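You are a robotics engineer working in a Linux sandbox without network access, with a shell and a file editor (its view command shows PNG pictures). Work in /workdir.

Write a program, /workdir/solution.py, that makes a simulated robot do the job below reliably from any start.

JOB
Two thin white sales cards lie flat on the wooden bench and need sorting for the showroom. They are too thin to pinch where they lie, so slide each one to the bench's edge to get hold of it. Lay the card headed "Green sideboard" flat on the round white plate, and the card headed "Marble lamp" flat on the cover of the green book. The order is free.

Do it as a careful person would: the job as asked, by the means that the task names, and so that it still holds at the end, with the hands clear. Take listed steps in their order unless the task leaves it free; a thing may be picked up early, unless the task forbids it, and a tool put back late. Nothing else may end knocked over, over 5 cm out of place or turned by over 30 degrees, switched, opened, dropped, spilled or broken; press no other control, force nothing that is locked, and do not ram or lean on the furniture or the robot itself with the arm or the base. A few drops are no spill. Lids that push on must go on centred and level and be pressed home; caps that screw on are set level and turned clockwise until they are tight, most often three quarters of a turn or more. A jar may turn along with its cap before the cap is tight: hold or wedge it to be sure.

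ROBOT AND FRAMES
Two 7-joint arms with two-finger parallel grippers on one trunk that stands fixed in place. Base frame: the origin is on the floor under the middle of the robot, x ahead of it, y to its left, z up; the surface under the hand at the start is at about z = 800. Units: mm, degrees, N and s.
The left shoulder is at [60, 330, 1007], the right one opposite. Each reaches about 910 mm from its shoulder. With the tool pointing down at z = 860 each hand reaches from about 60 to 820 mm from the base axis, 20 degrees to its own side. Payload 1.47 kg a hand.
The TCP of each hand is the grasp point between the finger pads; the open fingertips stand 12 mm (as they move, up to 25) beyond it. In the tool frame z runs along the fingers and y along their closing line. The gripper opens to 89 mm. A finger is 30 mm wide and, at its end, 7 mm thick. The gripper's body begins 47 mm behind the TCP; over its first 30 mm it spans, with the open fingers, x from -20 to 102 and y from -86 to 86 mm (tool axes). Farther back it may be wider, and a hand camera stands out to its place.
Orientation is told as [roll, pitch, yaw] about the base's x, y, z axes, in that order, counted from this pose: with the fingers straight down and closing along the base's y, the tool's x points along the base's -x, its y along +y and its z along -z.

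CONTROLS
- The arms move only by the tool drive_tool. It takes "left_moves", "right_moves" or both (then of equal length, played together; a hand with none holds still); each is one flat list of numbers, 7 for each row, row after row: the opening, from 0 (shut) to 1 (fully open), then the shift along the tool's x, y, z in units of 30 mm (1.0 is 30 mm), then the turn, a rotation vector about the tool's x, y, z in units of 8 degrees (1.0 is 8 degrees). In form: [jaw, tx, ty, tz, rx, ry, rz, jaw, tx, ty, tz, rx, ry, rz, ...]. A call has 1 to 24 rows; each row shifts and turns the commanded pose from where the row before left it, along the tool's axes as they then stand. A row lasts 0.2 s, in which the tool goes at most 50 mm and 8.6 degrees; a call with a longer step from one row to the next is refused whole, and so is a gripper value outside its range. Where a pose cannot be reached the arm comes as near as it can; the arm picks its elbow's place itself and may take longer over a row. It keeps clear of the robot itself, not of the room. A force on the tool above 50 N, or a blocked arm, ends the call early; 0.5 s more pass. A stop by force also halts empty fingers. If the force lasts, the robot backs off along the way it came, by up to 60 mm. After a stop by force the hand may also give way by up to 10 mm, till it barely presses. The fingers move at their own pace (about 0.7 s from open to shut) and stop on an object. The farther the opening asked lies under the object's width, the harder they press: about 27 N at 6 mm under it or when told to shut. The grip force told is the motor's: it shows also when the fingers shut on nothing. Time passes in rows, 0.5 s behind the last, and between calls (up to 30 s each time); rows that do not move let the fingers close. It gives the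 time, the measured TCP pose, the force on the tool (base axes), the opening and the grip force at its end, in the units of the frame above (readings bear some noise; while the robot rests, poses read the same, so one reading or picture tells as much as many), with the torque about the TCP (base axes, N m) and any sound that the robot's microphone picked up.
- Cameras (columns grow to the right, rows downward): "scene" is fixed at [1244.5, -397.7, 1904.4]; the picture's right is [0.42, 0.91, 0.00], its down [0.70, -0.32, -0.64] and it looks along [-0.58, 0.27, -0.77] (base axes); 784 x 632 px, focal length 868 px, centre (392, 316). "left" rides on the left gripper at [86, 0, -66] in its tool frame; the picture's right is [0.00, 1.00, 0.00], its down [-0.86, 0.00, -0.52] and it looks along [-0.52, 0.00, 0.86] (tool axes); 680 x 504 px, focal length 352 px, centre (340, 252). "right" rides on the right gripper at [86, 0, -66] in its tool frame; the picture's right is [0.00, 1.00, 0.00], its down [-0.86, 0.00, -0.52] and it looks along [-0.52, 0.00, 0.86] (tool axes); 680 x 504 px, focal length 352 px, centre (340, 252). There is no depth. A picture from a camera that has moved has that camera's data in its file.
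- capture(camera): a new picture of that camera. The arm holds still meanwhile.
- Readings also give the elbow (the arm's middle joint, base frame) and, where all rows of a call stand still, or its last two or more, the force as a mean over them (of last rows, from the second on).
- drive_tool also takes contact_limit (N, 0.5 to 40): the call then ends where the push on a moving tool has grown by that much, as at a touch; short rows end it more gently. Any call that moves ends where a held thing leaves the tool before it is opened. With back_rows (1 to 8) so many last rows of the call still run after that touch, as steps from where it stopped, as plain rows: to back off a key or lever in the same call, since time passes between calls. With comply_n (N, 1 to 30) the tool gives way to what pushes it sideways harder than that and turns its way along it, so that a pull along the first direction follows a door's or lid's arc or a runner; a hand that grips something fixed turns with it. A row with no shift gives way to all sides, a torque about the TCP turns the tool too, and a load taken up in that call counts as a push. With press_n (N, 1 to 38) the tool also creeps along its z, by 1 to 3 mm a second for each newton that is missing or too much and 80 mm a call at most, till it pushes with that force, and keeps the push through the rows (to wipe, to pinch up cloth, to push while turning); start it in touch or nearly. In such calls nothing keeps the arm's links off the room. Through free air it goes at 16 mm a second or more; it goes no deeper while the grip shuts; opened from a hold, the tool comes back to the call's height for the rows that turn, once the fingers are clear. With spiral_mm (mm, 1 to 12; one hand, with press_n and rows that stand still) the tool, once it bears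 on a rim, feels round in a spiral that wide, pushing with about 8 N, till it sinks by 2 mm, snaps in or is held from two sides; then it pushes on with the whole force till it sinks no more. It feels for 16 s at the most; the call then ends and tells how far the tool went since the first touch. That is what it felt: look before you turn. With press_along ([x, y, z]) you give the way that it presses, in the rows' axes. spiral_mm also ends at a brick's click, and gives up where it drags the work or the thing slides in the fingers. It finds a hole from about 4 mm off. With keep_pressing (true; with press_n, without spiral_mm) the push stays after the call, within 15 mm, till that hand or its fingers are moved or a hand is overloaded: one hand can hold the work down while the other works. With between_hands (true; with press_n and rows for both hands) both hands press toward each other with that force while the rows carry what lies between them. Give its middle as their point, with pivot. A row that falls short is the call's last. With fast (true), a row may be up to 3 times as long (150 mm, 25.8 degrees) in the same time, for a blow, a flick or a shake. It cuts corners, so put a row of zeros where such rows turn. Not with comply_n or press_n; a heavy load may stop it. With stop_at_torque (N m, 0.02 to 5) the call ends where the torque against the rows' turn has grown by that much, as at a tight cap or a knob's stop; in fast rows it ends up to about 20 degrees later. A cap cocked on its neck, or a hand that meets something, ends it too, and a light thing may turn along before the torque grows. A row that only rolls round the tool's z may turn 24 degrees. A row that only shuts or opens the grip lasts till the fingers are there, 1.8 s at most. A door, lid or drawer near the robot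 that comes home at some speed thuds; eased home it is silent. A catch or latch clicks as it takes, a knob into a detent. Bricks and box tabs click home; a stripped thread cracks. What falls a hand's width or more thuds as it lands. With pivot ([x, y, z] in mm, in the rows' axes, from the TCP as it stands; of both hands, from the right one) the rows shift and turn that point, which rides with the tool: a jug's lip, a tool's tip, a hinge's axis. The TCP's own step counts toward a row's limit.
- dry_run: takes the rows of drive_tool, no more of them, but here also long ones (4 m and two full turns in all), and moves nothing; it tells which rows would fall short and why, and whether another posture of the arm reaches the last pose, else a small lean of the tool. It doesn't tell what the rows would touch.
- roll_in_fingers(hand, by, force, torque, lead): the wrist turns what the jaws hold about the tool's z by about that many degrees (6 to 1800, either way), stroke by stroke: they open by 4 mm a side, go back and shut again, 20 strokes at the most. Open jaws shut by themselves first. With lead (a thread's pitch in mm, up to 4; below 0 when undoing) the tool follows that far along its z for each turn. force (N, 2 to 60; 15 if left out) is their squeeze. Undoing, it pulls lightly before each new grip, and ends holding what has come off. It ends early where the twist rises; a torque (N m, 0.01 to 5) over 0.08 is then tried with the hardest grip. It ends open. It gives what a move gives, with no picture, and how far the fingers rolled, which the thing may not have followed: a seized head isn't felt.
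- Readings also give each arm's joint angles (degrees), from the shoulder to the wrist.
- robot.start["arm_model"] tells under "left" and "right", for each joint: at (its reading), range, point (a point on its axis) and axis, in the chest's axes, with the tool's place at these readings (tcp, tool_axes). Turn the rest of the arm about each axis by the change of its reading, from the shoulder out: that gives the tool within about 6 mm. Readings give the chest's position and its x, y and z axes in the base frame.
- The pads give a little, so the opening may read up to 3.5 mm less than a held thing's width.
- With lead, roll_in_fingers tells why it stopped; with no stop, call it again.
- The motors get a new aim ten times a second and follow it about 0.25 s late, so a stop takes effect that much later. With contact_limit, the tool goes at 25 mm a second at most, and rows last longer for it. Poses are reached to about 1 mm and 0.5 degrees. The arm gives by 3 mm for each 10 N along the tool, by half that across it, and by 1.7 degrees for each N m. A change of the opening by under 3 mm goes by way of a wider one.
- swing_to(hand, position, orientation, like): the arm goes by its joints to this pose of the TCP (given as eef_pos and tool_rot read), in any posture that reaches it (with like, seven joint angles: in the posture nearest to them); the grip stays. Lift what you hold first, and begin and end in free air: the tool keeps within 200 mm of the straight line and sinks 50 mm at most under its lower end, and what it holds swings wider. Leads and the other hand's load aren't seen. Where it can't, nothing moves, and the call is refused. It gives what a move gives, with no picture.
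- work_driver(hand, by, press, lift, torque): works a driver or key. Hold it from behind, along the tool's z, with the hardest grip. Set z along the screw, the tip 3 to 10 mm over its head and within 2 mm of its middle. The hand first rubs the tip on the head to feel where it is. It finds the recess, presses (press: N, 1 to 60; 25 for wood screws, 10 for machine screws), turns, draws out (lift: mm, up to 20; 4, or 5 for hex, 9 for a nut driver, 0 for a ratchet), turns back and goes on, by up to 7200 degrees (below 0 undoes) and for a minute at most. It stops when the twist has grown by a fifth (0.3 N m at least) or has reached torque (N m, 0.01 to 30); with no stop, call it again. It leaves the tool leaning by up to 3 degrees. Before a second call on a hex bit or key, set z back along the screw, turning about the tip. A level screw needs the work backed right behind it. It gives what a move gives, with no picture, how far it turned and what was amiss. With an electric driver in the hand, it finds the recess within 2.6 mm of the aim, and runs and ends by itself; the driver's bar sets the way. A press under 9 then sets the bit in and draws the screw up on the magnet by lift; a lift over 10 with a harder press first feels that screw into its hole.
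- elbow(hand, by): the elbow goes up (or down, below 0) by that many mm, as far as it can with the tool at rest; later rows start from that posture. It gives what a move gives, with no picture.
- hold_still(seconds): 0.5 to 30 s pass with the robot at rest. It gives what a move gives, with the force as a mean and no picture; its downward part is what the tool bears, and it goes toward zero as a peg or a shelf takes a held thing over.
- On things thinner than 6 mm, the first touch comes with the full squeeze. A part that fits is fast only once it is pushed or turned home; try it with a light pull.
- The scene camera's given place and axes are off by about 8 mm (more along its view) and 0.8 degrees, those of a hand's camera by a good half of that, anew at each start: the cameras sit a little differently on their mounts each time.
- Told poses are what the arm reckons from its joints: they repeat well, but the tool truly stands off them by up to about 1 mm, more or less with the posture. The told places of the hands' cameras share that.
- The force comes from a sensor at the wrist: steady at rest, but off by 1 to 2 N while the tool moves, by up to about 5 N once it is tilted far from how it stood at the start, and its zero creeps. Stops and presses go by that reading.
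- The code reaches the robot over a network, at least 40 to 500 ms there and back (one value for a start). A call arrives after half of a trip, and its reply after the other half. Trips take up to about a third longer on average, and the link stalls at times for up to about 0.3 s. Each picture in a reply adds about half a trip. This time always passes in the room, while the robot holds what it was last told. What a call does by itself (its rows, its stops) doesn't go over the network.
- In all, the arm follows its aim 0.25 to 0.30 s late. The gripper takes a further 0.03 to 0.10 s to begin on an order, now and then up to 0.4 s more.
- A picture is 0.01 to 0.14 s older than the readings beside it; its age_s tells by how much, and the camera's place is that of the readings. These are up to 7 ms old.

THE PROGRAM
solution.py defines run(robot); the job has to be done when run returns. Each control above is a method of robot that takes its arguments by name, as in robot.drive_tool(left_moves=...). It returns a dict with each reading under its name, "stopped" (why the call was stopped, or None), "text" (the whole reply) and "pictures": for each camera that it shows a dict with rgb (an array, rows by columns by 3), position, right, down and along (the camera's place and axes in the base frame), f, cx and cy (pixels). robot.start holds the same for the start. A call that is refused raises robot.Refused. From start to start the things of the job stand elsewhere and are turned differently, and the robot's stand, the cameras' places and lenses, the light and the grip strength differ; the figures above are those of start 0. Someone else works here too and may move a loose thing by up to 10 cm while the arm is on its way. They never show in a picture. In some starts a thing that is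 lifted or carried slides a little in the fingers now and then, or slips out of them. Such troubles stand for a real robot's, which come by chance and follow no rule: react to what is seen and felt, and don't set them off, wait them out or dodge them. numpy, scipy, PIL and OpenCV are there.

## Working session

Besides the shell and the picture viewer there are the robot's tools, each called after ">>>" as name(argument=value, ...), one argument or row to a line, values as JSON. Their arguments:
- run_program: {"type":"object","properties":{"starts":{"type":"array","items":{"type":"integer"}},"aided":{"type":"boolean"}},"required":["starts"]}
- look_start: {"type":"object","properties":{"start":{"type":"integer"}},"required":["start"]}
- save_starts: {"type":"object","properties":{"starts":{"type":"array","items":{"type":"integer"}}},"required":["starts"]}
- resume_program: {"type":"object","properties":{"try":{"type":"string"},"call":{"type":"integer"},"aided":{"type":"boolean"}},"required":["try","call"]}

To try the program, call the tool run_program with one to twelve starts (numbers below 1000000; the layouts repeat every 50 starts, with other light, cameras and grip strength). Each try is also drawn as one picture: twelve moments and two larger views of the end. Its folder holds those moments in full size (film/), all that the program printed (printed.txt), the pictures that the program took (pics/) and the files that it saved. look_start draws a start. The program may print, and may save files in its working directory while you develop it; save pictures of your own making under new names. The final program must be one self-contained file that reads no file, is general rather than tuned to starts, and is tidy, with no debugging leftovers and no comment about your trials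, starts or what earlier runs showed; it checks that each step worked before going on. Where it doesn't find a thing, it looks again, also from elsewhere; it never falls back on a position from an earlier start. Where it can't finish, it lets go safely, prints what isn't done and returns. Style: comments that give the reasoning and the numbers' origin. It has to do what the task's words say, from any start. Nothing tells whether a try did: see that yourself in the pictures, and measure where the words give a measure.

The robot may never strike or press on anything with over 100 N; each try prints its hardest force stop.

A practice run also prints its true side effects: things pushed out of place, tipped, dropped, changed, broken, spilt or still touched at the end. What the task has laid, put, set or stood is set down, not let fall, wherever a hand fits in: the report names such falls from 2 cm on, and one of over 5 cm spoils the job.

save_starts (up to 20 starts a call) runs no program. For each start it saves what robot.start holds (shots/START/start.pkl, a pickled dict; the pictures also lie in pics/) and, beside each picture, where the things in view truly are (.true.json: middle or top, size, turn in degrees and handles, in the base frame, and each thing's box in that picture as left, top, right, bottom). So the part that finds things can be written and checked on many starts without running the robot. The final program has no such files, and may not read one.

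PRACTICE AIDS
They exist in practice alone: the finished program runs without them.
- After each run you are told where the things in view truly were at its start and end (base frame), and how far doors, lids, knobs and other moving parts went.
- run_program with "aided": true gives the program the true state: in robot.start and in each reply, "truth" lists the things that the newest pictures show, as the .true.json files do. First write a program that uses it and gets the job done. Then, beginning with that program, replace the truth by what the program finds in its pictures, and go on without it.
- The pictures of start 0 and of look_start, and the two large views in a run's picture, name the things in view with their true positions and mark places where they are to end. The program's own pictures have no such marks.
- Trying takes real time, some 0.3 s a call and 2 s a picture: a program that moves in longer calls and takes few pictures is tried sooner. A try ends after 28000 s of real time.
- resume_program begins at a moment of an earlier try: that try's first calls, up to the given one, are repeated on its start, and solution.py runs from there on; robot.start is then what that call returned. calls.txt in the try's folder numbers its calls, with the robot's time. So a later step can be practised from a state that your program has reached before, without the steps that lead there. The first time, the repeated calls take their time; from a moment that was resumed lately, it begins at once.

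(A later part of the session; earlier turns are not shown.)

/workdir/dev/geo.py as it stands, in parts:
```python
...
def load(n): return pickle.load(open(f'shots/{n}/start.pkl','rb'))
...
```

```bash
cd /workdir; sed -n 330,616p dev/p_job.py
```

```text
        return min(places, key=lambda p: apart(p, near) + 1000 * max(0.0, 20 - self.room(name, p + rim).min()))

    # ------------------------------------------------------------ pinching

    def pinch(self, name, arm):
        """Takes a card that stands out over the edge and lifts it over the bench."""
        card, watcher = self.things[name], self.other(arm)
        inward = self.edge.axes[:, 0]
        inside = (card.at - self.edge.at) @ inward
        on_edge = np.append((card.at - inward * inside)[:2], self.bench + 1)
        axes = arm.jaws_level(PINCH_PITCH, yaw_of(inward))
        # The lower finger goes down 9 mm short of the card, counting a band 8 mm wider than itself.
        short = stands_out(card, -inward, FINGER_HALF_WIDTH + 8) - inside + 9
        ready = on_edge - inward * short - axes[:, 2] * TIP

        watcher.park()
        if arm.pose.at[2] > 1000:
            arm.move(Pose(on_edge + inward * 25 + UP * 130, camera_on_top(90, 0)))
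        arm.gap = PINCH_GAP
        arm.move(Pose(on_edge - inward * 30 + UP * 130, axes), Pose(ready + UP * 60, axes))
        watcher.go_to_see(on_edge + inward * 70, 330, 80)
        arm.move(Pose(ready, axes), step=20)
        seen = detect(watcher.view(), "card", [card], (110, 110), 0.6)
        if not seen or apart(seen[0].pose.at, card.at) > 7:
            raise Trouble(f'"{name}" is no longer at the edge')

        # The lower fingertip feels for the bench's front; the upper one passes over the card.
        if not arm.move(Pose(ready + inward * (short + 8), axes), step=4, touch=3):
            raise Trouble("the lower finger did not find the bench's front")
        felt = (arm.pose.at + axes[:, 2] * TIP - on_edge) @ inward
        if felt < -8:
            raise Trouble("the fingers met something short of the bench")
        # Level with the middle of the pads, the card is hardly levered when they shut.
        arm.move(Pose(ready + inward * (short + felt - 2) + UP * 2, axes))
        arm.set_gap(0.0)
        ahead, aside = (card.at + inward * felt - arm.pose.at) @ self.edge.axes[:, :2]
        tilt = turn(self.edge.axes[:, 1] * PINCH_PITCH)
        flat = turn(UP * yaw_of(card.axes[:, 0]))
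        arm.held = Pose((tilt @ self.edge.axes @ (ahead, aside, 0)) @ axes, axes.T @ tilt @ flat)
        # Up past the edge, then in over the bench at once, so that a card that slips does not fall to the floor.
        at = arm.pose.at
        arm.move(Pose(at + UP * 16, axes), Pose(at + UP * 52 + inward * 45, axes), step=12)
        self.check_hold(name, arm, watcher.view())

    def check_hold(self, name, arm, view):
        """Measures how the card sits in the fingers."""
        at, axes = arm.pose
        expected = Pose(at + axes @ arm.held.at, axes @ arm.held.axes)
        normal = arm.face_up(axes)
        for card in detect(view, "card", [expected], (130, 130), 0.5):
            in_plane = abs((card.pose.at - at) @ normal) < 9 and card.pose.axes[:, 2] @ normal > np.cos(np.radians(7))
            if in_plane and outside_by("card", card.pose, at + axes[:, 2] * (TIP - 5)) < 0:
                # It lies in the pads' plane; only its place and turn within that plane are taken from the picture.
                middle = place(expected, view.on_plane(view.pixels(card.pose.at)[None], expected)[0])
                twist = yaw_of(card.pose.axes[:, 0] @ expected.axes)
                arm.held = Pose((middle - at) @ axes, arm.held.axes @ turn(UP * twist))
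                return
        lying = self.lying_cards(view, expected.at, 260)
        if name in lying:
            arm.held, self.things[name] = None, lying[name].pose
            raise Trouble(f'"{name}" is not in the fingers')
        raise Trouble(f'"{name}" cannot be seen in the fingers')

    # ------------------------------------------------------------ laying down

    def ground(self, kind, point):
        """The height of the surface at a point of the plate, the book or the bench."""
        if kind == "plate":
            # The plate's bottom is 6 mm high and flat out to 66 mm; from there it rises evenly to the rim.
            return self.bench + np.interp(apart(point, self.things[kind].at), (66, 96), (6, TOP[kind]))
        return self.bench + TOP.get(kind, 0.0)

    def laying(self, arm, kind, middle, yaw):
        """The tool's poses that lay the held card with its middle at a point: far end down, then the release."""
        rim = place(arm.held, CARD_RIM)
        far = rim[:, 2].max()
        near = rim[abs(rim[:, 0]) <= FINGER_HALF_WIDTH + 2, 2].min()  # the card's end that rests on the lower pad
        ahead = heading_to(yaw)
        height = self.bench + REST.get(kind, 0.0)
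        # On a level surface the card skids on by about 4 mm as it comes down; the plate's slope stops it.
        skid = 0.0 if kind == "plate" else 4.0
        far_end = (np.append(middle[:2], height) + ahead * (far - arm.held.at[2] - skid)
                   - arm.jaws_level(0, yaw)[:, 0] * arm.held.at[0])

        # As flat as it can be with the opened knuckle 4 mm clear of whatever is under it.
        for pitch in np.arange(14.0, RAMP_PITCH):
            axes = arm.jaws_level(pitch, yaw)
            down = Pose(far_end + UP - axes[:, 2] * far, axes)
            knuckle = down.at - axes[:, 2] * KNUCKLE[0] - arm.face_up(axes) * KNUCKLE[1]
            under = [TOP[k] for k in TOP if k == kind or outside_by(k, self.things[k], knuckle) < 45]
            if knuckle[2] > self.bench + max(under, default=0.0) + 4:
                break

        # The opened hand steepens and draws back so that the far end stays where it is while the near end
        # slides down the pad. The pad's lip is 5 mm over the fingertip's underside, which keeps 3 mm clear.
        axes = arm.jaws_level(RAMP_PITCH, yaw)
        length = far - near
        last = far_end - ahead * (length + 12)
        lip = max(self.ground(kind, last + axes[:, 0] * s * FINGER_HALF_WIDTH) for s in (-1, 1))
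        lip = max(lip, height) + 8 - height
        release = []
        for on_pad in (min(TIP - near, 18.0), -10.0):
            rise = lip + max(on_pad, 0) * np.sin(np.radians(RAMP_PITCH))
            near_end = far_end - ahead * (np.sqrt(length ** 2 - rise ** 2) - min(on_pad, 0)) + UP * rise
            lower_lip = near_end + axes[:, 2] * max(on_pad, 0)
            release.append(Pose(lower_lip - axes[:, 2] * TIP + arm.face_up(axes) * PINCH_GAP / 2, axes))
        return down, release

    def laying_yaws(self, arm, kind, middle):
        """The directions from which the hand may lay the card, the best first.

        Pointing 20 to 75 degrees outward of the line from its shoulder, the wrist neither straightens nor runs
        out of turn; beyond 45 degrees it would cross the other arm. On the book the card should lie lengthwise."""
        straight = arm.side * arm.bearing(middle)
        yaws = arm.side * np.arange(straight + 20, max(straight + 21, min(straight + 75, 46)), 3.0)

        def cost(yaw):
            awkward = abs(arm.side * yaw - straight - 35) / 10
            if kind != "book":
                return awkward
            card = Pose(middle, arm.jaws_level(0, yaw) @ arm.held.axes)
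            return awkward + max(outside_by(kind, self.things[kind], corners(card)).max(), -22)

        return sorted(yaws, key=cost)

    def hover(self, arm, kind, middle):
        """Carries the card to just above where it is to lie. Gives the direction chosen."""
        # Low, so that a card that slips has no way to fall: its far end, and with it the knuckle, passes 8 mm
        # over the tallest thing within 100 mm (a card's half diagonal and a margin) of the way.
        way = np.linspace(arm.pose.at, middle, 20)
        tallest = max((TOP[k] for k in TOP if outside_by(k, self.things[k], way).min() < 100), default=0.0)
        for yaw in self.laying_yaws(arm, kind, middle)[::2][:5]:
            down, release = self.laying(arm, kind, middle, yaw)
            over = Pose(down.at + UP * (tallest + 8 - REST.get(kind, 0.0)), down.axes)
            # The hand dips its fingers in the first 60 mm of the way, which lifts the knuckle.
            share = min(1.0, 60 / max(apart(arm.pose.at, over.at), 1.0))
            dipped = Pose(over.at + level(arm.pose.at - over.at) * (1 - share),
                          turn(UP * (yaw_of(arm.pose.axes[:, 2]) - yaw) * (1 - share)) @ over.axes)
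            if arm.can_reach(dipped, over, down, *release):
                arm.move(dipped, over, step=30, turn_step=5)
                return yaw
        raise Trouble(f"the {kind} is out of reach")

    def set_down(self, arm, kind, middle, yaw):
        down, release = self.laying(arm, kind, middle, yaw)
        arm.move(Pose(down.at + UP * max(8.0, arm.pose.at[2] - down.at[2] - 5), down.axes), step=15)
        arm.move(down, step=5, touch=4)
        arm.held = None
        arm.set_gap(PINCH_GAP)
        arm.move(*release, step=4, turn_step=3)
        away = release[-1].at - heading_to(yaw) * 20
        arm.move(Pose(away + UP * 20, release[-1].axes), Pose(away + UP * 80, release[-1].axes), step=15)

    def lay(self, name, arm):
        """Lays the held card on its plate or book, once a look from above shows both where they were thought."""
        kind, watcher = JOBS[name], self.other(arm)
        for _ in range(5):
            target = self.things[kind]
            # With its camera 460 mm up, the watching hand's fingers are above the working hand's wrist.
            watcher.go_to_see(self.plane(target.at, 0).at, 460, 110)
            yaw = self.hover(arm, kind, target.at)
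            before = self.laying(arm, kind, target.at, yaw)[0]
            view = watcher.view()
            self.check_hold(name, arm, view)
            target = self.find_place(view, kind, target.at, 260, 0.4)
            if not target:
                raise Trouble(f"the {kind} cannot be seen under the card")
            self.things[kind] = target
            if apart(self.laying(arm, kind, target.at, yaw)[0].at, before.at) < 12:
                watcher.park()  # the working wrist is about to rise toward it
                self.set_down(arm, kind, target.at, yaw)
                return
        raise Trouble(f'"{name}" and the {kind} do not stay in line')

    # ------------------------------------------------------------ the whole

    def put_aside(self, arm):
        """Sets a held card down on a free part of the bench, or else lowers it where it is."""
        try:
            self.other(arm).park()
            middle = self.free_place(self.carrying, self.on_edge(150 * arm.side) + self.edge.axes[:, 0] * 130,
                                     arm.jaws_level(0, 0) @ arm.held.axes)
            self.set_down(arm, "bench", middle, self.hover(arm, "bench", middle))
            self.things[self.carrying] = Pose(middle, np.eye(3))
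        except Trouble:
            if arm.held:
                arm.move(Pose(self.plane(arm.pose.at, 20).at, arm.pose.axes), step=5, touch=3)

    def withdraw(self):
        """Gets both hands empty and clear, from wherever they are."""
        for arm in sorted((self.left, self.right), key=lambda a: a.pose.at[2]):
            if arm.held and arm.pose.at[2] > self.bench + 15:
                self.put_aside(arm)
            at, axes = arm.pose
            if at[2] < self.bench + 120:
                if abs(axes[2, 2]) < 0.8:
                    # A card may be between the fingers or rest on the lower one: draw back before rising.
                    arm.held, arm.gap = None, PINCH_GAP
                    arm.drive(arm.rows([Pose(at - axes[:, 2] * 5, axes)], 2, 8)
                              + arm.rows([Pose(at - axes[:, 2] * 45, axes)], 10, 8))
                arm.lift(self.bench + 130 - arm.pose.at[2])
        for arm in sorted((self.left, self.right), key=lambda a: -a.pose.at[2]):
            arm.park()

    def set_right(self, name):
        """For a card that has slipped onto the plate or the book, or was laid off the middle."""
        card = self.things[name]
        kind = min(TOP, key=lambda kind: outside_by(kind, self.things[kind], card.at))
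        thing = self.things[kind]
        inside, outward = -outside_by(kind, thing, card.at), heading_to(yaw_of(card.at - thing.at))
        on_rim = kind == "plate" and outside_by(kind, thing, corners(card)).max() > 0
        if inside < 0 and tilt_of(card) > 7:
            self.push(name, kind)
        elif kind == JOBS[name] and not on_rim:
            # Pressed near its outer end, a card is helped along by the plate's slope. The whole fingertip
            # has to be on the card, and so far inside the rim or the cover that nothing tips.
            offset = outward * min(stands_out(card, outward, 5) - 22, inside - 20)
            self.slide(name, [lambda card: (thing.at, apart(card.at, thing.at) < 4)], offset, LIGHT_FORCE)
        else:
            # From the rim a card follows the fingertips only uphill, so it is taken off and begun anew. Pressed
            # behind its middle, it tips outward once it is far enough over; the next step pushes it down.
            way = outward if on_rim else heading_to(yaw_of(self.free_place(name, card.at, card.axes) - card.at))
            self.slide(name, [lambda card: (card.at + way * 25, outside_by(kind, thing, card.at) > 3)],
                       -way * 15, LIGHT_FORCE)

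    def advance(self, names):
        """Does the next thing that one of these cards needs."""
        routes = {name: self.route(name) if self.lies_on_bench(name) else (0.0,) for name in names}
        if not any(routes.values()):
            raise Trouble("no card has a free way to the edge")
        # The card with the shorter way goes first; one that has had three turns lets the other one go.
        name = min(filter(routes.get, names), key=lambda name: (self.attempts[name] // 3, routes[name][0]))
        self.attempts[name] += 1
        if not self.lies_on_bench(name):
            self.set_right(name)
            return
        self.carrying = name
        self.slide_to_edge(name, *routes[name][1:])
        arm = self.carrier(name)
        self.pinch(name, arm)
        try:
            self.lay(name, arm)
        finally:
            at, axes = arm.pose
            self.things[name] = Pose(at + level(axes[:, 2]) * 60, np.eye(3))  # where to look for it first

    def work(self):
        """Looks, does one step and looks again, till both cards are seen in place or it has to give up."""
        troubles = 0
        for turns_left in reversed(range(24)):
            try:
                self.withdraw()
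                self.survey()
                flat = [self.things[name] for name in JOBS if name in self.things and self.lies_on_bench(name)]
                if flat and len(self.calibrated) < 2:
                    for arm in (self.left, self.right):
                        if arm not in self.calibrated:
                            self.calibrate(arm, flat)
                    self.survey()
                seen = [name for name in JOBS if name in self.things]
                self.laid = set(filter(self.is_laid, seen))
                to_do = [name for name in seen if name not in self.laid]
                if len(self.laid) == len(JOBS) or not turns_left:
                    return
                if not to_do:
                    troubles += 2  # the whole bench has just been searched; a few more times are enough
                    raise Trouble("not found: " + ", ".join(f'"{name}"' for name in JOBS if name not in seen))
                self.advance(to_do)
            except (Trouble, self.robot.Refused) as trouble:
                print("Looking again:", trouble)
                troubles += 1
                if troubles >= 12:
                    return


def run(robot):
    job = Job(robot)
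    job.work()
    try:
        job.withdraw()
    except (Trouble, robot.Refused) as trouble:
        print("The hands could not be parked:", trouble)
    for name, kind in JOBS.items():
        if name in job.laid:
            print(f'"{name}" lies on the {kind}.')
        else:
            print(f'NOT DONE: "{name}" was not seen lying flat on the {kind}.')
```

```bash
cd /workdir; cat dev/p_see.py; cat dev/build.sh; cat dev/ed.py; cat dev/p_dbg.py
```

```text
# ---------------------------------------------------------------- seeing

ROUND = np.array([heading_to(angle)[:2] for angle in range(0, 360, 3)])
OUTLINES = {"card": rectangle(CARD_BORDER, 2.0), "book": rectangle(BOOK, 4.0),
            "plate": (ROUND * PLATE_RADIUS, ROUND)}

# A fitted outline: its pose, the share of it that was seen, and where (pixels; indices into the outline).
Fit = namedtuple("Fit", "pose seen pixels index")


def tones(rgb):
    """Per pixel, in logarithms: red over blue, green over both, brightness.

    A colour cast only adds a constant to these and shade only changes the last."""
    r, g, b = cv2.split(np.log(cv2.GaussianBlur(rgb.astype(np.float32), (0, 0), 0.8) + 4))
    return np.dstack([r - b, g - (r + b) / 2, (r + g + b) / 3])


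def wood_tone(rgb):
    """The bench's tones, from a picture in which it makes up most of the brighter half."""
    values = tones(rgb).reshape(-1, 3)
    return np.median(values[values[:, 2] > np.median(values[:, 2])], axis=0)


def ramp(value, zero, one):
    return np.clip((value - zero) / (one - zero), 0, 1).astype(np.float32)


class View:
    """A picture from a hand's camera, sorted into wood, white and green."""

    def __init__(self, picture, wood, mount):
        self.focal, self.centre = picture["f"], np.array([picture["cx"], picture["cy"]])
        self.told = Pose(np.array(picture["position"], float),
                         np.column_stack([picture["right"], picture["down"], picture["along"]]))
        self.mount = mount
        self.grey = picture["rgb"].astype(np.float32).mean(axis=2)
        # Against the bench, white measures (-0.36, -0.06, +0.3) and the book's cloth (-0.27, +0.03, -0.35);
        # the bench itself stays within 0.07 in the first and falls to -0.6 in shade. The limits lie between.
        warmth, greenness, light = cv2.split(tones(picture["rgb"]) - wood.astype(np.float32))
        self.wood = ramp(warmth, -0.24, -0.08) * ramp(light, -1.1, -0.8)
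        self.white = ramp(warmth, -0.12, -0.24) * ramp(greenness, 0.0, -0.03) * ramp(light, -0.7, -0.4)
        self.green = ramp(warmth, -0.08, -0.2) * ramp(greenness, -0.035, -0.005) * ramp(light, -1.2, -0.9)

    def camera(self, mount=None):
        """Where the camera is: as told, put right by its mount's error (a shift and a turn in its own axes)."""
        mount = self.mount if mount is None else mount
        return Pose(self.told.at + self.told.axes @ mount[:3], self.told.axes @ turn(mount[3:]))

    def pixels(self, points):
        camera = self.camera()
        local = (points - camera.at) @ camera.axes
        return self.centre + self.focal * local[..., :2] / np.maximum(local[..., 2:], 1.0)

    def on_plane(self, pixels, pose, mount=None):
        """Where the rays through these pixels meet a pose's plane, in that plane's own coordinates."""
        camera = self.camera(mount)
        rays = np.column_stack([(pixels - self.centre) / self.focal, np.ones(len(pixels))])
        rays = rays @ camera.axes.T @ pose.axes
        eye = (camera.at - pose.at) @ pose.axes
        return eye[:2] - rays[:, :2] * eye[2] / rays[:, 2:]

    def sample(self, layer, pixels):
        """A layer's values at these pixels; 0 outside the picture."""
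        return cv2.remap(layer, pixels.astype(np.float32), None, cv2.INTER_LINEAR)

    def smooth_grey(self, point, blur):
        """The grey picture, blurred by so many mm as measured at a point."""
        sigma = blur * self.focal / np.linalg.norm(point - self.camera().at)
        return cv2.GaussianBlur(self.grey, (0, 0), max(sigma, 0.3))


def grid(pose, half, step):
    """A grid on a pose's plane: its rows follow the pose's second axis, its columns the first."""
    first, second = np.meshgrid(np.arange(-half[0], half[0], step), np.arange(-half[1], half[1], step))
    return place(pose, np.dstack([first, second]))


def ink_map(grey, size):
    """How much darker than the paper round them the strokes thinner than so many cells are."""
    paper = cv2.morphologyEx(grey, cv2.MORPH_CLOSE, np.ones((size, size), np.uint8))
    return (paper - grey) / (paper + 10)


def propose(view, kind, plane, half, most):
    """The likeliest rough poses of a thing in a plane, by sliding its outline over the rectified picture."""
    cell = 2.0
    if kind == "card":
        # The printed border shows on any ground, the white plate included. It is a faint line
        # (6 % of contrast with the softest lens), so it is picked out at twice the resolution.
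        fine = view.pixels(grid(plane, half, cell / 2))
        paper = cv2.morphologyEx(view.sample(view.white, fine), cv2.MORPH_CLOSE, np.ones((5, 5), np.uint8))
        ink = ramp(ink_map(view.sample(view.smooth_grey(plane.at, 0.4), fine), 5), 0.025, 0.07) * paper
        ink = cv2.GaussianBlur(cv2.dilate(ink, np.ones((3, 3), np.uint8)), (0, 0), 1.2)
        layers = [(ink[::2, ::2], 0.0), ((paper * (1 - ink))[::2, ::2], -19.0)]
    else:
        pixels = view.pixels(grid(plane, half, cell))
        # Beside the book's cover the pale edges of its pages may show.
        inside, outside = (view.green, view.wood + view.white) if kind == "book" else (view.white, view.wood)
        layers = [(view.sample(inside, pixels), -6.0), (view.sample(outside, pixels), 7.0)]
    points, normals = OUTLINES[kind]
    radius = int(np.linalg.norm(points, axis=1).max() / cell) + 6
    best = np.zeros(layers[0][0].shape, np.float32)
    best_yaw = np.zeros_like(best)
    for yaw in [0] if kind == "plate" else range(0, 180, 4):
        score = np.ones_like(best)
        for layer, offset in layers:
            cells = np.rint((points + offset * normals) @ turn(UP * yaw)[:2, :2].T / cell).astype(int) + radius
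            stencil = np.zeros((2 * radius + 1, 2 * radius + 1), np.float32)
            np.add.at(stencil, (cells[:, 1], cells[:, 0]), 1 / len(cells))
            score *= cv2.filter2D(layer, -1, stencil, borderType=cv2.BORDER_CONSTANT)
        best_yaw[score > best] = yaw
        best = np.maximum(best, score)
    poses = []
    while len(poses) < most and best.max() > 0.15:  # 0.15: some 40 % of the outline fit both layers
        row, column = np.unravel_index(best.argmax(), best.shape)
        at = place(plane, np.array([column, row]) * cell - half)
        poses.append(Pose(at, plane.axes @ turn(UP * best_yaw[row, column])))
        cv2.circle(best, (int(column), int(row)), 12, 0, -1)
    return poses


def outline(view, kind, pose):
    """A thing's outline in its own plane. Where a side of the book faces the camera, it is that side's foot."""
    points, normals = OUTLINES[kind]
    if kind == "book":
        eye = (view.camera().at - pose.at) @ pose.axes
        facing = ((eye[:2] - points) * normals).sum(axis=1, keepdims=True) > 0
        points = points + facing * (eye[:2] - points) * TOP["book"] / (eye[2] + TOP["book"])
    return points, normals


def trace(view, kind, pose, reach):
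    """Looks across the expected outline, so far to each side, for the true one. Gives pixels and indices."""
    points, normals = outline(view, kind, pose)
    step = 0.25
    gap = int((1.9 if kind == "card" else 3.0) / step)  # the paper beside the line; the two sides of an edge
    offsets = np.arange(-reach - gap * step, reach + (gap + 0.5) * step, step)
    pixels = view.pixels(place(pose, points[:, None] + offsets[None, :, None] * normals[:, None]))
    inner, middle, outer = slice(None, -2 * gap), slice(gap, -gap), slice(2 * gap, None)
    if kind == "card":
        grey = cv2.blur(view.sample(view.smooth_grey(pose.at, 0.25), pixels), (1, 3))  # joins a dotted line
        white = view.sample(view.white, pixels)
        paper = np.minimum(grey[:, inner], grey[:, outer])
        response = (paper - grey[:, middle]) / (paper + 10) * np.minimum(white[:, inner], white[:, outer])
        least = 0.02
    else:
        wood = view.sample(view.wood, pixels)
        inside = view.sample(view.green + view.white if kind == "book" else view.white, pixels)
        change = cv2.blur(wood, (gap, 1))
        response = np.minimum(inside[:, inner], wood[:, outer]) * (change[:, outer] - change[:, inner])
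        response = cv2.blur(response, (2 * gap + 1, 1))
        least = 0.3
    index = np.flatnonzero(response.max(axis=1) > least)
    return pixels[index, response[index].argmax(axis=1) + gap], index


def moved(pose, change):
    """A pose shifted and turned in its own axes."""
    return Pose(pose.at + pose.axes @ change[:3], pose.axes @ turn(change[3:]))


def misfit(view, kind, pose, pixels, index, mount=None):
    """How far traced points lie outside the outline of a thing at this pose."""
    points, normals = outline(view, kind, pose)
    return ((view.on_plane(pixels, pose, mount) - points[index]) * normals[index]).sum(axis=1)


def fit(view, kind, guess):
    """Refines a rough pose. A card may also rise and tilt; the plate and the book stand on the bench."""
    freedom = np.array([30, 30, 8, 4, 4, 20] if kind == "card" else [30, 30, 1, 0.02, 0.02, 20])
    change = np.zeros(6)
    for reach in (5.0, 3.0, 1.5) if kind == "card" else (22.0, 12.0, 6.0, 4.0):
        pixels, index = trace(view, kind, moved(guess, change), reach)
        if len(index) < 20:
            return Fit(guess, 0.0, pixels, index)
        change = least_squares(
            lambda c: np.r_[misfit(view, kind, moved(guess, c), pixels, index), 0.3 * c / freedom],
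            change, loss="cauchy", f_scale=reach / 4, max_nfev=15).x
    pose = moved(guess, change)
    good = abs(misfit(view, kind, pose, pixels, index)) < (0.8 if kind == "card" else 3.0)
    return Fit(pose, good.sum() / len(OUTLINES[kind][0]), pixels[good], index[good])


def untwin(view, card):
    """Tilted the opposite way about the line of sight, a card looks nearly the same. Gives the better of the two."""
    sight = view.camera().at - card.pose.at
    mirror = np.eye(3) - 2 * np.outer(sight, sight) / (sight @ sight)
    twin = fit(view, "card", Pose(card.pose.at, mirror @ card.pose.axes * [1, 1, -1]))
    return twin if twin.seen > card.seen + 0.1 else card


def detect(view, kind, planes, half, least):
    """The things of a kind near these planes of whose outline at least that share shows, the best seen first."""
    fits = [fit(view, kind, guess) for plane in planes
            for guess in propose(view, kind, plane, np.array(half, float), 4 if kind == "card" else 1)]
    fits = [untwin(view, one) if kind == "card" and 0.5 < one.seen < 0.9 else one for one in fits]
    found = []
    for one in sorted(fits, key=lambda f: -f.seen):
        # Two sides of a card and a line of its print also pass for over half of a card, overlapping the true one.
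        if one.seen >= least and all(apart(one.pose.at, f.pose.at) > 50 for f in found):
            found.append(one)
    return found


def word_shape(ink):
    """A line of print at a standard size and contrast, less the band of ink that all lines have in common."""
    line = cv2.GaussianBlur(cv2.resize(ink, (120, 16), interpolation=cv2.INTER_AREA), (0, 0), 1.0)
    line -= line.mean(axis=1, keepdims=True)
    return line / (line.std() + 1e-6)


def typeset(text):
    page = np.zeros((90, 40 * len(text)), np.uint8)
    cv2.putText(page, text, (10, 60), cv2.FONT_HERSHEY_COMPLEX, 1.6, 255, 3)
    left, top, width, height = cv2.boundingRect(page)
    return word_shape(page[top:top + height, left:left + width].astype(np.float32))


def likeness(seen, wanted):
    """How alike two lines of print are, 1 at best; letters may shift a little, as they do between typefaces."""
    cost = ((seen[:, :, None] - wanted[:, None, :]) ** 2).mean(axis=0)
    size = len(cost)
    total = np.full((size + 1, size + 1), np.inf)
    total[0, 0] = 0
    for i in range(size):
        for j in range(max(0, i - 5), min(size, i + 6)):
            total[i + 1, j + 1] = cost[i, j] + min(total[i, j], total[i, j + 1] + 0.3, total[i + 1, j] + 0.3)
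    return 1 - total[-1, -1] / size / 2


def read_heading(view, pose):
    """Which of the job's headings the card bears, or None where neither stands out."""
    grey, cell, margin = view.smooth_grey(pose.at, 0.2), 0.4, 5

    def score(name, end_up):
        axes = pose.axes @ turn(UP * end_up)
        box = grid(Pose(pose.at + axes[:, 1] * HEADING_FROM_MIDDLE, axes), np.add(HEADING[name], margin * cell), cell)
        ink = ink_map(view.sample(grey, view.pixels(box))[::-1], 15)
        return likeness(word_shape(ink[margin:-margin, margin:-margin]), typeset(name))

    # The right words score about 0.85, or 0.5 with a third of them hidden or in glare; the wrong ones under 0.4.
    (second, _), (first, name) = sorted((max(score(name, 0), score(name, 180)), name) for name in JOBS)
    return name if first > max(0.48, second + 0.15) else None


def find_edge(view, around, half):
    """The bench's front edge as a pose (first axis into the bench, second along the edge), or None.

    It is the straight line at which the wood begins as seen from the robot. The camera has to be over
    the bench; from farther back the wood would begin at the lower side of the bench's front."""
    points = grid(around, half, 0.5)[::6]
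    pixels = view.pixels(points)
    wood = cv2.erode((view.sample(view.wood, pixels) > 0.5).astype(np.uint8), np.ones((1, 9), np.uint8), anchor=(0, 0))
    shown = view.sample(np.ones_like(view.wood), pixels) > 0.99
    rows, first = np.arange(len(points)), wood.argmax(axis=1)
    usable = (first > 16) & shown[rows, first - 16] & (view.sample(view.white, pixels)[rows, first - 6] < 0.5)
    x, y = points[rows, first][usable, :2].T
    if len(x) < 20:
        return None
    # Of the lines within 10 degrees of the base's y, the one with the most points; fingers give slanted ones.
    slopes = np.tan(np.radians(np.arange(-10, 10.1, 0.5)))
    offsets = x - slopes[:, None] * y
    near = abs(offsets[:, :, None] - offsets[:, None, :]) < 1.8
    inliers = near[np.unravel_index(near.sum(axis=2).argmax(), offsets.shape)]
    if inliers.sum() < 20 or np.ptp(y[inliers]) < 0.5 * half[1]:
        return None
    slope, offset = np.polyfit(y[inliers], x[inliers], 1)
    middle = y[inliers].mean()
    at, axes = np.array([offset + slope * middle, middle, around.at[2]]), turn(-UP * np.degrees(np.arctan(slope)))
    inside, _, above = (view.camera().at - at) @ axes
    if inside < 0:
        return None
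    # The line of sight is a tangent to the rounding: the flatter it is, the farther in the bench seems to end.
    return Pose(at - axes[:, 0] * EDGE_RADIUS * (1 - np.tan(np.arctan2(above, inside) / 2)), axes)


def solve_mount(sightings):
    """The error of a camera's mount and the card's pose, from (view, fit) pairs of one card lying flat.

    Gives None where the views disagree, as they do when the card was moved between them."""
    card = sightings[0][1].pose
    card = Pose(card.at, turn(UP * yaw_of(card.axes[:, 0])))

    def card_at(unknowns):
        return moved(card, np.r_[unknowns[6:9], 0, 0, unknowns[9]])

    def errors(unknowns):
        # The card looks the same turned end for end, so each fit keeps its own numbering of the outline.
        flat = card_at(unknowns)
        return np.concatenate([
            misfit(view, "card", moved(flat, np.r_[np.zeros(5), 180 * (f.pose.axes[:, 0] @ card.axes[:, 0] < 0)]),
                   f.pixels, f.index, unknowns[:6]) for view, f in sightings])

    # The task gives the size of the error: about 4.5 mm and 0.45 degrees.
    usual = np.array([4.5, 4.5, 4.5, 0.45, 0.45, 0.45])
    unknowns = least_squares(lambda u: np.r_[errors(u), 2 * u[:6] / usual], np.zeros(10)).x
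    if np.sqrt(np.mean(errors(unknowns) ** 2)) > 0.8:
        return None
    return unknowns[:6], card_at(unknowns)


#!/bin/bash
# build.sh [dbg [extra]] : assemble solution.py
cd /workdir; cat dev/p_head.py dev/p_see.py dev/p_move.py dev/p_job.py > solution.py
[ -n "$1" ] && cat dev/p_dbg.py >> solution.py
[ -n "$2" ] && cat dev/$2 >> solution.py
python3 -c "import ast;ast.parse(open('solution.py').read())"
H,S,M,J,D=['dev/p_%s.py'%n for n in ('head','see','move','job','dbg')]
def sub(p,a,b):
    s=open(p).read(); assert s.count(a)==1,(p,a,s.count(a)); open(p,'w').write(s.replace(a,b))
def between(p,a,b,new):
    s=open(p).read(); assert s.count(a)==1,(p,a,s.count(a)); i=s.index(a); j=s.index(b,i); open(p,'w').write(s[:i]+new+s[j:])


# ================= development logging (not part of the final program)
import pickle as _pk, functools as _ft
np.set_printoptions(precision=1, suppress=True)
_NM={'Green sideboard':'sideboard sales card','Marble lamp':'lamp sales card','book':'dark linen book','plate':'side plate'}
_T={}; _LOG=[]
class _Spy:
    def __init__(s,r): s._r=r; s.start=r.start; s.Refused=r.Refused; s.n=0
    def __getattr__(s,k):
        f=getattr(s._r,k)
        def g(**kw):
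            s.n+=1
            r=f(**kw)
            for t in r.get('truth') or []: _T[t['name']]=t
            if k=='capture': _LOG.append((s.n,kw['camera'],dict(_T),{a.name:a.mount.copy() for a in (_J[0].left,_J[0].right)}))
            elif k=='dry_run':
                if 'every row' not in r['text']: print(f'    [{s.n}] dry:',r['text'][:170])
            else:
                h=kw.get('hand') or ('left' if 'left_moves' in kw else 'right')
                print(f"    [{s.n}] t={r['time_s']} {k[:5]} {h[0]} {r[h+'_eef_pos']} F={r[h+'_wrist_force']} w={r[h+'_width']} q={np.round(r[h+'_joint angles']).astype(int).tolist()} el={np.round(r[h+'_elbow']).astype(int).tolist()} {(r['stopped'] or '')[:100]}")
            return r
        return g
def _cmp(name,pose):
    t=_T.get(_NM[name]); y=yaw_of(pose.axes[:,0])
    if not t: return f"{name[:5]} {pose.at} y{y:.0f} t{tilt_of(pose):.1f}"
    c=np.array(t['centre']); c[2]=t['foot_top_z'][1] if name in TOP else c[2]
    return f"{name[:5]} {pose.at} err {pose.at-c}"+('' if name=='plate' else f" yerr {(y-t['yaw']+90)%180-90:.1f} tilt {tilt_of(pose):.1f}/{t['tilt']}")
_J=[]
def _wrap(name,after):
    f=getattr(Job,name)
    @_ft.wraps(f)
    def g(self,*a,**k):
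        print(f'> {name}',*[x if isinstance(x,(str,int,float)) else getattr(x,'name','') for x in a])
        r=f(self,*a,**k)
        if after: print('= '+name,after(self,a,r))
        return r
    setattr(Job,name,g)
_wrap('survey',lambda s,a,r:' | '.join(_cmp(k,v) for k,v in s.things.items())+f' | edge {s.edge.at} {yaw_of(s.edge.axes[:,0]):.1f}')
_wrap('calibrate',lambda s,a,r:f'{a[0].mount.round(2).tolist()} bench {s.bench:.1f}')
_wrap('slide',lambda s,a,r:_cmp(a[0],s.things[a[0]])+f' edge {s.edge.at}')
_wrap('check_hold',lambda s,a,r:f'held {a[1].held.at} '+_cmp(a[0],Pose(a[1].pose.at+a[1].pose.axes@a[1].held.at,a[1].pose.axes@a[1].held.axes)))
_wrap('hover',lambda s,a,r:f'yaw {r:.0f}')
_wrap('set_down',lambda s,a,r:_cmp(a[1],s.things[a[1]]) if a[1] in TOP else '')
_wrap('pinch',None); _wrap('push',None); _wrap('set_right',None); _wrap('withdraw',None)
_init=Job.__init__
def _i(self,r): _J.append(self); _init(self,r)
Job.__init__=_i
_run=run
def run(robot):
    try: _run(_Spy(robot))
    finally: _pk.dump(_LOG,open('log.pkl','wb'))
    print('\n'.join([' '*100]*22))
```

```bash
cd /workdir; cat dev/kin.py; cat dev/t_carry.py; cat dev/res.py; cat dev/story.py; cat dev/x_drop.py; cat solution.py | head
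```

```text
import numpy as np,pickle
from scipy.spatial.transform import Rotation as Rot
import sys; sys.path.insert(0,'dev')
from lib0 import *
S=pickle.load(open('shots/0/start.pkl','rb'))
class Arm:
    def __init__(s,h):
        m=S['arm_model'][h]; s.at=np.array(m['at']); s.pt=np.array(m['point'])+[0,0,1007]; s.ax=np.array(m['axis']); s.ax/=np.linalg.norm(s.ax,axis=1)[:,None]
        s.tcp=np.array(m['tcp'])+[0,0,1007]; s.R=np.array(m['tool_axes']).T; s.rng=np.array(m['range'])
    def fk(s,q):
        R=np.eye(3);t=np.zeros(3);P=[];A=[]
        for i in range(7):
            P.append(R@s.pt[i]+t);A.append(R@s.ax[i])
            r=Rot.from_rotvec(s.ax[i]*np.radians(q[i]-s.at[i])).as_matrix()
            t=t+R@(s.pt[i]-r@s.pt[i]);R=R@r
        p=R@s.tcp+t;P=np.array(P);A=np.array(A)
        J=np.vstack([np.cross(A,p-P).T/300,A.T])
        return p,R@s.R,J,P
    def step(s,q,P,R,it=30):
        q=np.array(q,float)
        for _ in range(it):
            p,r,J,_=s.fk(q)
            e=np.r_[(P-p)/300,Rot.from_matrix(R@r.T).as_rotvec()]
            if np.linalg.norm(e)<1e-4: break
            d=J.T@np.linalg.solve(J@J.T+1e-4*np.eye(6),e)
            d*=min(1,0.2/np.abs(d).max())
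            q+=np.degrees(d)
        return q
    def path(s,q,P,R,n=20):
        p,r,_,_=s.fk(q); rv=Rot.from_matrix(R@r.T).as_rotvec()
        for i in range(1,n+1): q=s.step(q,p+(np.array(P)-p)*i/n,Rot.from_rotvec(rv*i/n).as_matrix()@r)
        return q
if __name__=='__main__':
    a=Arm('left')
    q=np.array([60,-27,-25,147,-13,57,-136.])
    for P,R,real in [([260,104,930],side(8,0,1),[71,-18,30,169,-74,80,-118]),([249,104,803],side(8,0,1),[72,26,26,158,-83,93,-88]),([295,104,805],side(8,0,1),[67,24,21,160,-94,90,-89]),([295,104,851],side(8,0,1),[66,8,23,164,-90,85,-97]),([593,95,885],side(30,0,1),[32,14,-4,127,-124,29,-126]),([575,96,843],side(50,0,1),[30,17,-7,125,-89,14,-161])]:
        q=a.path(q,P,R); pts=a.fk(q)[3]; print(q.round(),real,'elbow',pts[3].round(),'wrist',pts[4].round(), 'real', a.fk(real)[3][3].round(),a.fk(real)[3][4].round())
import sys; sys.path.insert(0,'dev')
import kin
exec(open('dev/p_head.py').read())
def camera_on_top(pitch, yaw):
    return turn(UP * yaw) @ turn([0, pitch, 0]) @ np.array([[0.0, 0, 1], [0, -1, 0], [1, 0, 0]])
jl=lambda p,y: camera_on_top(p,y)@turn(UP*90)
L=kin.Arm('left'); R=kin.Arm('right')
np.set_printoptions(precision=0,suppress=True,linewidth=200)
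def path(a,q,P,Rm,log,n=12):
    p,r,_,_=a.fk(q); rv=kin.Rot.from_matrix(Rm@r.T).as_rotvec()
    for i in range(1,n+1):
        q=a.step(q,p+(np.array(P)-p)*i/n,kin.Rot.from_rotvec(rv*i/n).as_matrix()@r); log.append(q)
    return q
for edge,py in ((270,122),(270,105),(370,122)):
  q0=L.step([57,3,33,169,-90,82,82],np.array([edge+21.,py,857]),jl(8,0))
  for tgt,dy in (((611,421),35),((560,450),35),((560,290),35),((630,327),35),((700,200),35),((750,90),20),((600,-20),20),((600,-20),70)):
    tgt=np.array([*tgt,878.]); s=yaw_of(tgt-[60,330,0]); yaw=min(s+dy,max(45,s+20))
    over=tgt-heading_to(yaw)*28; out=[]
    for mode in (0,1):
        at=L.fk(q0)[0]; share=min(1,60/apart(at,over)); log=[]
        y1=yaw*share if mode==0 else max(yaw,0)
        q=path(L,q0,over+level(at-over)*(1-share),jl(28,y1),log)
        q=path(L,q,over,jl(28,yaw),log); log=np.array(log)
        out.append(f"q4max {log[:,3].max():.0f} q6 {log[:,5].min():.0f}..{log[:,5].max():.0f} q5 {log[:,4].min():.0f} q {q} el {L.fk(q)[3][3]}")
    print(edge,py,tgt[:2],f'yaw {yaw:.0f}','\n     ',out[0],'\n     ',out[1])
# res.py RUN carry max [pre] : build a resume harness
import sys,subprocess
exec(open('dev/rp.py').read())
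run=sys.argv[1]
log=pickle.load(open(run+'/log.pkl','rb'))
wood={c:wood_tone(pic(f'{run}/pics/000_{c}.png')['rgb']).tolist() for c in ('left','right')}
subprocess.run(['dev/build.sh','dbg','x_res.py'])
open('solution.py','a').write(f"_WOOD={wood}\n_MOUNT={ {k:v.tolist() for k,v in log[-1][3].items()} }\n_CARRY={'Green sideboard' if sys.argv[2]=='g' else 'Marble lamp'!r}\n_MAX={sys.argv[3]}\n_PRE={sys.argv[4] if len(sys.argv)>4 else None}\n")
import sys,re
for run in sys.argv[1:]:
    print('==',run)
    for l in open(run+'/printed.txt'):
        if l.startswith('    [') or not l.strip() or l.startswith(('> withdraw','> survey','> check','> calib','= calib','= hover','> hover','= set_down','> pinch','= check')): continue
        if l.startswith('= survey'):
            parts=[re.sub(r' +',' ',p) for p in l[9:].split('|')[:-1]]
            l='   S '+' | '.join(re.sub(r' yerr \S+','',p).strip() for p in sorted(parts,key=str.strip))
        print(l.rstrip()[:250])


# fault injection: the first carry of each card lets go of it where its middle is so many mm outside the target
_done=set(); _hv=Job.hover; _mv=Arm.move; _ctx={}
def _hover(self,arm,kind,middle):
    _ctx.update(job=self,kind=kind); return _hv(self,arm,kind,middle)
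Job.hover=_hover
def _move(self,*goals,**k):
    if self.held and k.get('turn_step')==5 and len(goals)==2 and self.name not in _done and _ctx['kind'] in TOP:
        _done.add(self.name)
        key=int(abs(self.robot.start['left_eef_pos'][0]*10+self.robot.start['right_eef_pos'][1]*10))
        want=_OPTIONS[(key+(self.name=='left')*3)%len(_OPTIONS)]
        a,b=goals; kind=_ctx['kind']; best=None
        for f in np.linspace(0,1,100):
            at=a.at+(b.at-a.at)*f; e=abs(outside_by(kind,_ctx['job'].things[kind],at+b.axes@self.held.at)-want)
            if best is None or e<best[0]: best=(e,at)
        goal=Pose(best[1],b.axes)
        _mv(self,a,goal,**k)
        self.gap=30.0; at,axes=self.pose
        self.drive([[30/FULL_GAP]+[0.0]*6]*2+self.rows([Pose(at-axes[:,2]*60,axes)],45,8)); self.set_gap(0.0); self.held=None
        print('Looking INJECTED drop',self.name,want)
        raise Trouble('the card slipped out of the fingers')
    return _mv(self,*goals,**k)
Arm.move=_move
_OPTIONS=[-25,-8,5,15,28,42,-45]
def run(robot):
    s=robot.start
    print({k:s[k] for k in s if k in ('stopped','time_s') or k.endswith(('eef_pos','wrist_force','elbow','angles'))})
```

```bash
cd /workdir; dev/build.sh; cmp solution.py dev/good_031.py; ls runs | tail -30; cat runs/031_start52/printed.txt | head -40; sed -n 1,200p runs/031_start52/calls.txt | cut -c1-200 | tail -120
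```

```text
022_start10
023_start10
024_start10
025_start10
026_start115
026_start17
026_start66
026_start68
027_start16
028_start16
029_start10
030_start10
031_start50
031_start51
031_start52
031_start53
031_start54
031_start55
031_start56
031_start57
031_start58
031_start59
031_start60
031_start61
032_start52
033_start52
034_start52
035_start52
036_start52
037_start52
Looking again: "Marble lamp" is not under the fingertips
Looking again: it found no way there; nothing moved
"Green sideboard" lies on the plate.
"Marble lamp" lies on the book.
81 141.4 s drive_tool
82 141.7 s capture
83 145.1 s drive_tool
84 147.5 s drive_tool
85 147.8 s dry_run
86 150.8 s drive_tool
87 151.1 s capture
88 156.0 s drive_tool
89 156.3 s dry_run
90 158.1 s drive_tool
91 158.4 s capture
92 162.8 s drive_tool
93 163.1 s dry_run
94 166.5 s drive_tool
95 166.8 s capture
96 172.0 s drive_tool
97 172.3 s dry_run
98 174.2 s drive_tool
99 174.5 s capture
100 178.2 s drive_tool
101 178.5 s dry_run
102 180.9 s drive_tool
103 181.2 s capture
104 181.7 s dry_run
105 183.2 s drive_tool
106 183.5 s capture
107 186.2 s drive_tool
108 189.2 s drive_tool
109 189.5 s capture
110 191.9 s drive_tool
111 197.5 s drive_tool
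112 203.2 s drive_tool
113 204.4 s drive_tool
114 204.7 s capture
115 207.0 s drive_tool
116 212.6 s drive_tool
117 217.7 s drive_tool
118 217.9 s capture
119 221.3 s drive_tool
120 226.1 s drive_tool
121 226.3 s dry_run
122 229.9 s drive_tool
123 231.4 s drive_tool
124 231.7 s capture
125 235.6 s drive_tool
126 236.5 s drive_tool
127 238.2 s drive_tool
128 240.6 s drive_tool
129 240.9 s capture
130 241.6 s dry_run
131 244.4 s drive_tool
132 244.6 s dry_run
133 248.1 s drive_tool
134 248.4 s capture
135 252.5 s drive_tool
136 253.6 s drive_tool
137 254.8 s drive_tool
138 256.3 s drive_tool
139 259.9 s drive_tool
140 261.9 s drive_tool
141 265.7 s drive_tool
142 268.1 s swing_to
143 268.4 s dry_run
144 272.0 s drive_tool
145 272.3 s capture
146 274.8 s dry_run
147 277.4 s drive_tool
148 277.7 s capture
149 280.0 s dry_run
150 282.9 s drive_tool
151 283.2 s capture
152 285.3 s dry_run
153 288.7 s drive_tool
154 289.0 s capture
155 289.4 s dry_run
156 291.3 s drive_tool
157 291.6 s capture
158 293.6 s drive_tool
159 296.4 s drive_tool
160 296.7 s capture
161 299.1 s drive_tool
162 304.7 s drive_tool
163 310.3 s drive_tool
164 311.6 s drive_tool
165 311.9 s capture
166 314.2 s drive_tool
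167 319.8 s drive_tool
168 325.4 s drive_tool
169 326.6 s drive_tool
170 326.9 s capture
171 329.3 s drive_tool
172 334.9 s drive_tool
173 337.3 s drive_tool
174 337.6 s capture
175 340.1 s drive_tool
176 344.4 s drive_tool
177 344.7 s dry_run
178 347.6 s drive_tool
179 349.3 s drive_tool
180 349.5 s capture
181 353.8 s drive_tool
182 354.8 s drive_tool
183 356.6 s drive_tool
184 359.6 s drive_tool
185 359.9 s capture
186 360.8 s dry_run
187 361.1 s dry_run
188 364.3 s drive_tool
189 364.6 s dry_run
190 369.7 s drive_tool
191 369.9 s capture
192 372.2 s drive_tool
193 373.6 s drive_tool
194 376.2 s swing_to
195 376.5 s dry_run
196 379.9 s drive_tool
197 380.9 s drive_tool
198 382.7 s drive_tool
199 384.3 s drive_tool
200 389.6 s drive_tool
```

```bash
cd /workdir; python3 dev/t_carry.py; python3 - <<'E'
import pickle
S=pickle.load(open('shots/0/start.pkl','rb'))
print(S['arm_model']['left']['range'])
E
```

```text
270 122 [611. 421.] yaw 44 
      q4max 174 q6 42..81 q5 -113 q [  18.   11.  -14.  135. -107.   42.   53.] el [ 165.  309. 1285.] 
      q4max 167 q6 43..83 q5 -107 q [  14.   11.  -10.  135. -107.   43.   53.] el [ 165.  313. 1285.]
270 122 [560. 450.] yaw 45 
      q4max 176 q6 42..81 q5 -116 q [  17.    3.  -17.  144. -113.   42.   56.] el [ 128.  325. 1297.] 
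      q4max 167 q6 43..83 q5 -113 q [  13.    3.  -12.  144. -113.   43.   56.] el [ 128.  326. 1297.]
270 122 [560. 290.] yaw 30 
      q4max 172 q6 46..81 q5 -108 q [  26.    2.   -5.  146. -107.   46.   55.] el [ 120.  306. 1298.] 
      q4max 167 q6 46..82 q5 -107 q [  24.    2.   -2.  146. -107.   46.   55.] el [ 120.  307. 1298.]
270 122 [630. 327.] yaw 35 
      q4max 173 q6 42..81 q5 -112 q [  22.   13.   -9.  132. -107.   42.   52.] el [ 169.  295. 1282.] 
      q4max 167 q6 43..82 q5 -107 q [  19.   12.   -5.  132. -107.   43.   52.] el [ 170.  298. 1282.]
270 122 [700. 200.] yaw 24 
      q4max 171 q6 40..81 q5 -112 q [  25.   24.   -3.  115. -104.   40.   45.] el [ 214.  262. 1252.] 
      q4max 167 q6 41..82 q5 -105 q [  23.   24.   -1.  115. -105.   41.   45.] el [ 216.  266. 1252.]
270 122 [750.  90.] yaw 1 
      q4max 170 q6 23..81 q5 -127 q [  24.   33.   -3.  100. -123.   23.   47.] el [ 248.  248. 1222.] 
      q4max 170 q6 23..81 q5 -127 q [  24.   33.   -3.  100. -123.   23.   47.] el [ 248.  248. 1222.]
270 122 [600. -20.] yaw -13 
      q4max 169 q6 30..81 q5 -131 q [  33.   20.    5.  121. -131.   30.   55.] el [ 183.  245. 1264.] 
      q4max 169 q6 30..81 q5 -131 q [  32.   20.    5.  121. -131.   30.   55.] el [ 183.  246. 1264.]
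270 122 [600. -20.] yaw 37 
      q4max 168 q6 54..82 q5 -90 q [ 44.  42.  13.  89. -74.  78.  38.] el [ 219.  159. 1192.] 
      q4max 166 q6 77..83 q5 -87 q [ 43.  42.  14.  89. -75.  79.  38.] el [ 222.  161. 1191.]
270 105 [611. 421.] yaw 44 
      q4max 172 q6 42..83 q5 -112 q [  17.   11.  -13.  135. -107.   42.   53.] el [ 165.  310. 1285.] 
      q4max 164 q6 43..84 q5 -107 q [  13.   11.   -9.  135. -107.   43.   53.] el [ 165.  314. 1285.]
270 105 [560. 450.] yaw 45 
      q4max 174 q6 43..83 q5 -115 q [  16.    3.  -16.  144. -113.   43.   56.] el [ 128.  325. 1297.] 
      q4max 164 q6 43..84 q5 -113 q [  12.    3.  -12.  144. -113.   43.   56.] el [ 128.  326. 1297.]
270 105 [560. 290.] yaw 30 
      q4max 170 q6 46..83 q5 -108 q [  25.    2.   -4.  146. -107.   46.   55.] el [ 120.  306. 1298.] 
      q4max 164 q6 46..84 q5 -107 q [  23.    2.   -2.  146. -107.   46.   55.] el [ 120.  307. 1298.]
270 105 [630. 327.] yaw 35 
      q4max 170 q6 42..83 q5 -111 q [  21.   13.   -8.  132. -107.   42.   52.] el [ 169.  296. 1282.] 
      q4max 164 q6 43..84 q5 -107 q [  18.   12.   -5.  132. -107.   43.   52.] el [ 170.  299. 1282.]
270 105 [700. 200.] yaw 24 
      q4max 168 q6 40..83 q5 -111 q [  24.   24.   -2.  115. -105.   40.   45.] el [ 215.  263. 1252.] 
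      q4max 164 q6 41..83 q5 -105 q [  22.   24.    0.  115. -105.   41.   45.] el [ 216.  267. 1252.]
270 105 [750.  90.] yaw 1 
      q4max 167 q6 24..82 q5 -127 q [  23.   33.   -2.  100. -123.   24.   47.] el [ 249.  250. 1223.] 
      q4max 167 q6 24..83 q5 -126 q [  23.   33.   -1.  100. -123.   24.   47.] el [ 249.  250. 1223.]
270 105 [600. -20.] yaw -13 
      q4max 166 q6 31..83 q5 -131 q [  32.   20.    6.  121. -131.   31.   55.] el [ 184.  246. 1264.] 
      q4max 166 q6 31..83 q5 -131 q [  32.   20.    6.  121. -131.   31.   55.] el [ 184.  247. 1264.]
270 105 [600. -20.] yaw 37 
      q4max 165 q6 56..83 q5 -90 q [ 44.  42.  13.  89. -75.  79.  38.] el [ 220.  160. 1192.] 
      q4max 163 q6 78..84 q5 -87 q [ 43.  42.  15.  89. -75.  79.  38.] el [ 223.  162. 1191.]
370 122 [611. 421.] yaw 44 
      q4max 165 q6 43..77 q5 -116 q [  15.   11.  -11.  135. -107.   43.   53.] el [ 165.  312. 1285.] 
      q4max 162 q6 43..78 q5 -112 q [  13.   11.   -9.  135. -107.   43.   53.] el [ 165.  314. 1285.]
370 122 [560. 450.] yaw 45 
      q4max 165 q6 43..77 q5 -116 q [  13.    3.  -13.  144. -113.   43.   56.] el [ 128.  326. 1297.] 
      q4max 163 q6 43..78 q5 -113 q [  12.    3.  -11.  144. -113.   43.   56.] el [ 128.  326. 1297.]
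370 122 [560. 290.] yaw 30 
      q4max 164 q6 44..77 q5 -116 q [  23.    2.   -2.  146. -107.   46.   55.] el [ 120.  307. 1298.] 
      q4max 163 q6 46..77 q5 -113 q [  22.    2.   -1.  146. -107.   46.   55.] el [ 120.  307. 1298.]
370 122 [630. 327.] yaw 35 
      q4max 164 q6 43..77 q5 -117 q [  19.   12.   -6.  132. -107.   43.   52.] el [ 170.  297. 1282.] 
      q4max 163 q6 43..77 q5 -113 q [  18.   12.   -4.  132. -107.   43.   52.] el [ 170.  299. 1282.]
370 122 [700. 200.] yaw 24 
      q4max 164 q6 40..77 q5 -118 q [  23.   24.   -1.  115. -105.   40.   45.] el [ 216.  265. 1252.] 
      q4max 163 q6 41..77 q5 -114 q [  22.   24.    0.  115. -105.   41.   45.] el [ 216.  267. 1252.]
370 122 [750.  90.] yaw 1 
      q4max 164 q6 24..77 q5 -128 q [  22.   33.   -0.  100. -123.   24.   47.] el [ 250.  252. 1223.] 
      q4max 164 q6 24..77 q5 -127 q [  22.   33.   -0.  100. -123.   24.   47.] el [ 250.  252. 1223.]
370 122 [600. -20.] yaw -13 
      q4max 164 q6 31..77 q5 -131 q [  31.   20.    7.  121. -131.   31.   55.] el [ 185.  248. 1264.] 
      q4max 163 q6 31..77 q5 -131 q [  31.   20.    8.  121. -131.   31.   55.] el [ 185.  248. 1264.]
370 122 [600. -20.] yaw 37 
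      q4max 163 q6 51..79 q5 -115 q [ 44.  42.  13.  89. -75.  79.  38.] el [ 220.  160. 1192.] 
      q4max 162 q6 72..79 q5 -112 q [ 43.  42.  15.  89. -75.  79.  38.] el [ 222.  162. 1191.]
[[-175.0, 175.0], [-116.0, 118.0], [-175.0, 175.0], [-3.0, 181.0], [-175.0, 175.0], [-95.0, 178.0], [-175.0, 175.0]]
```

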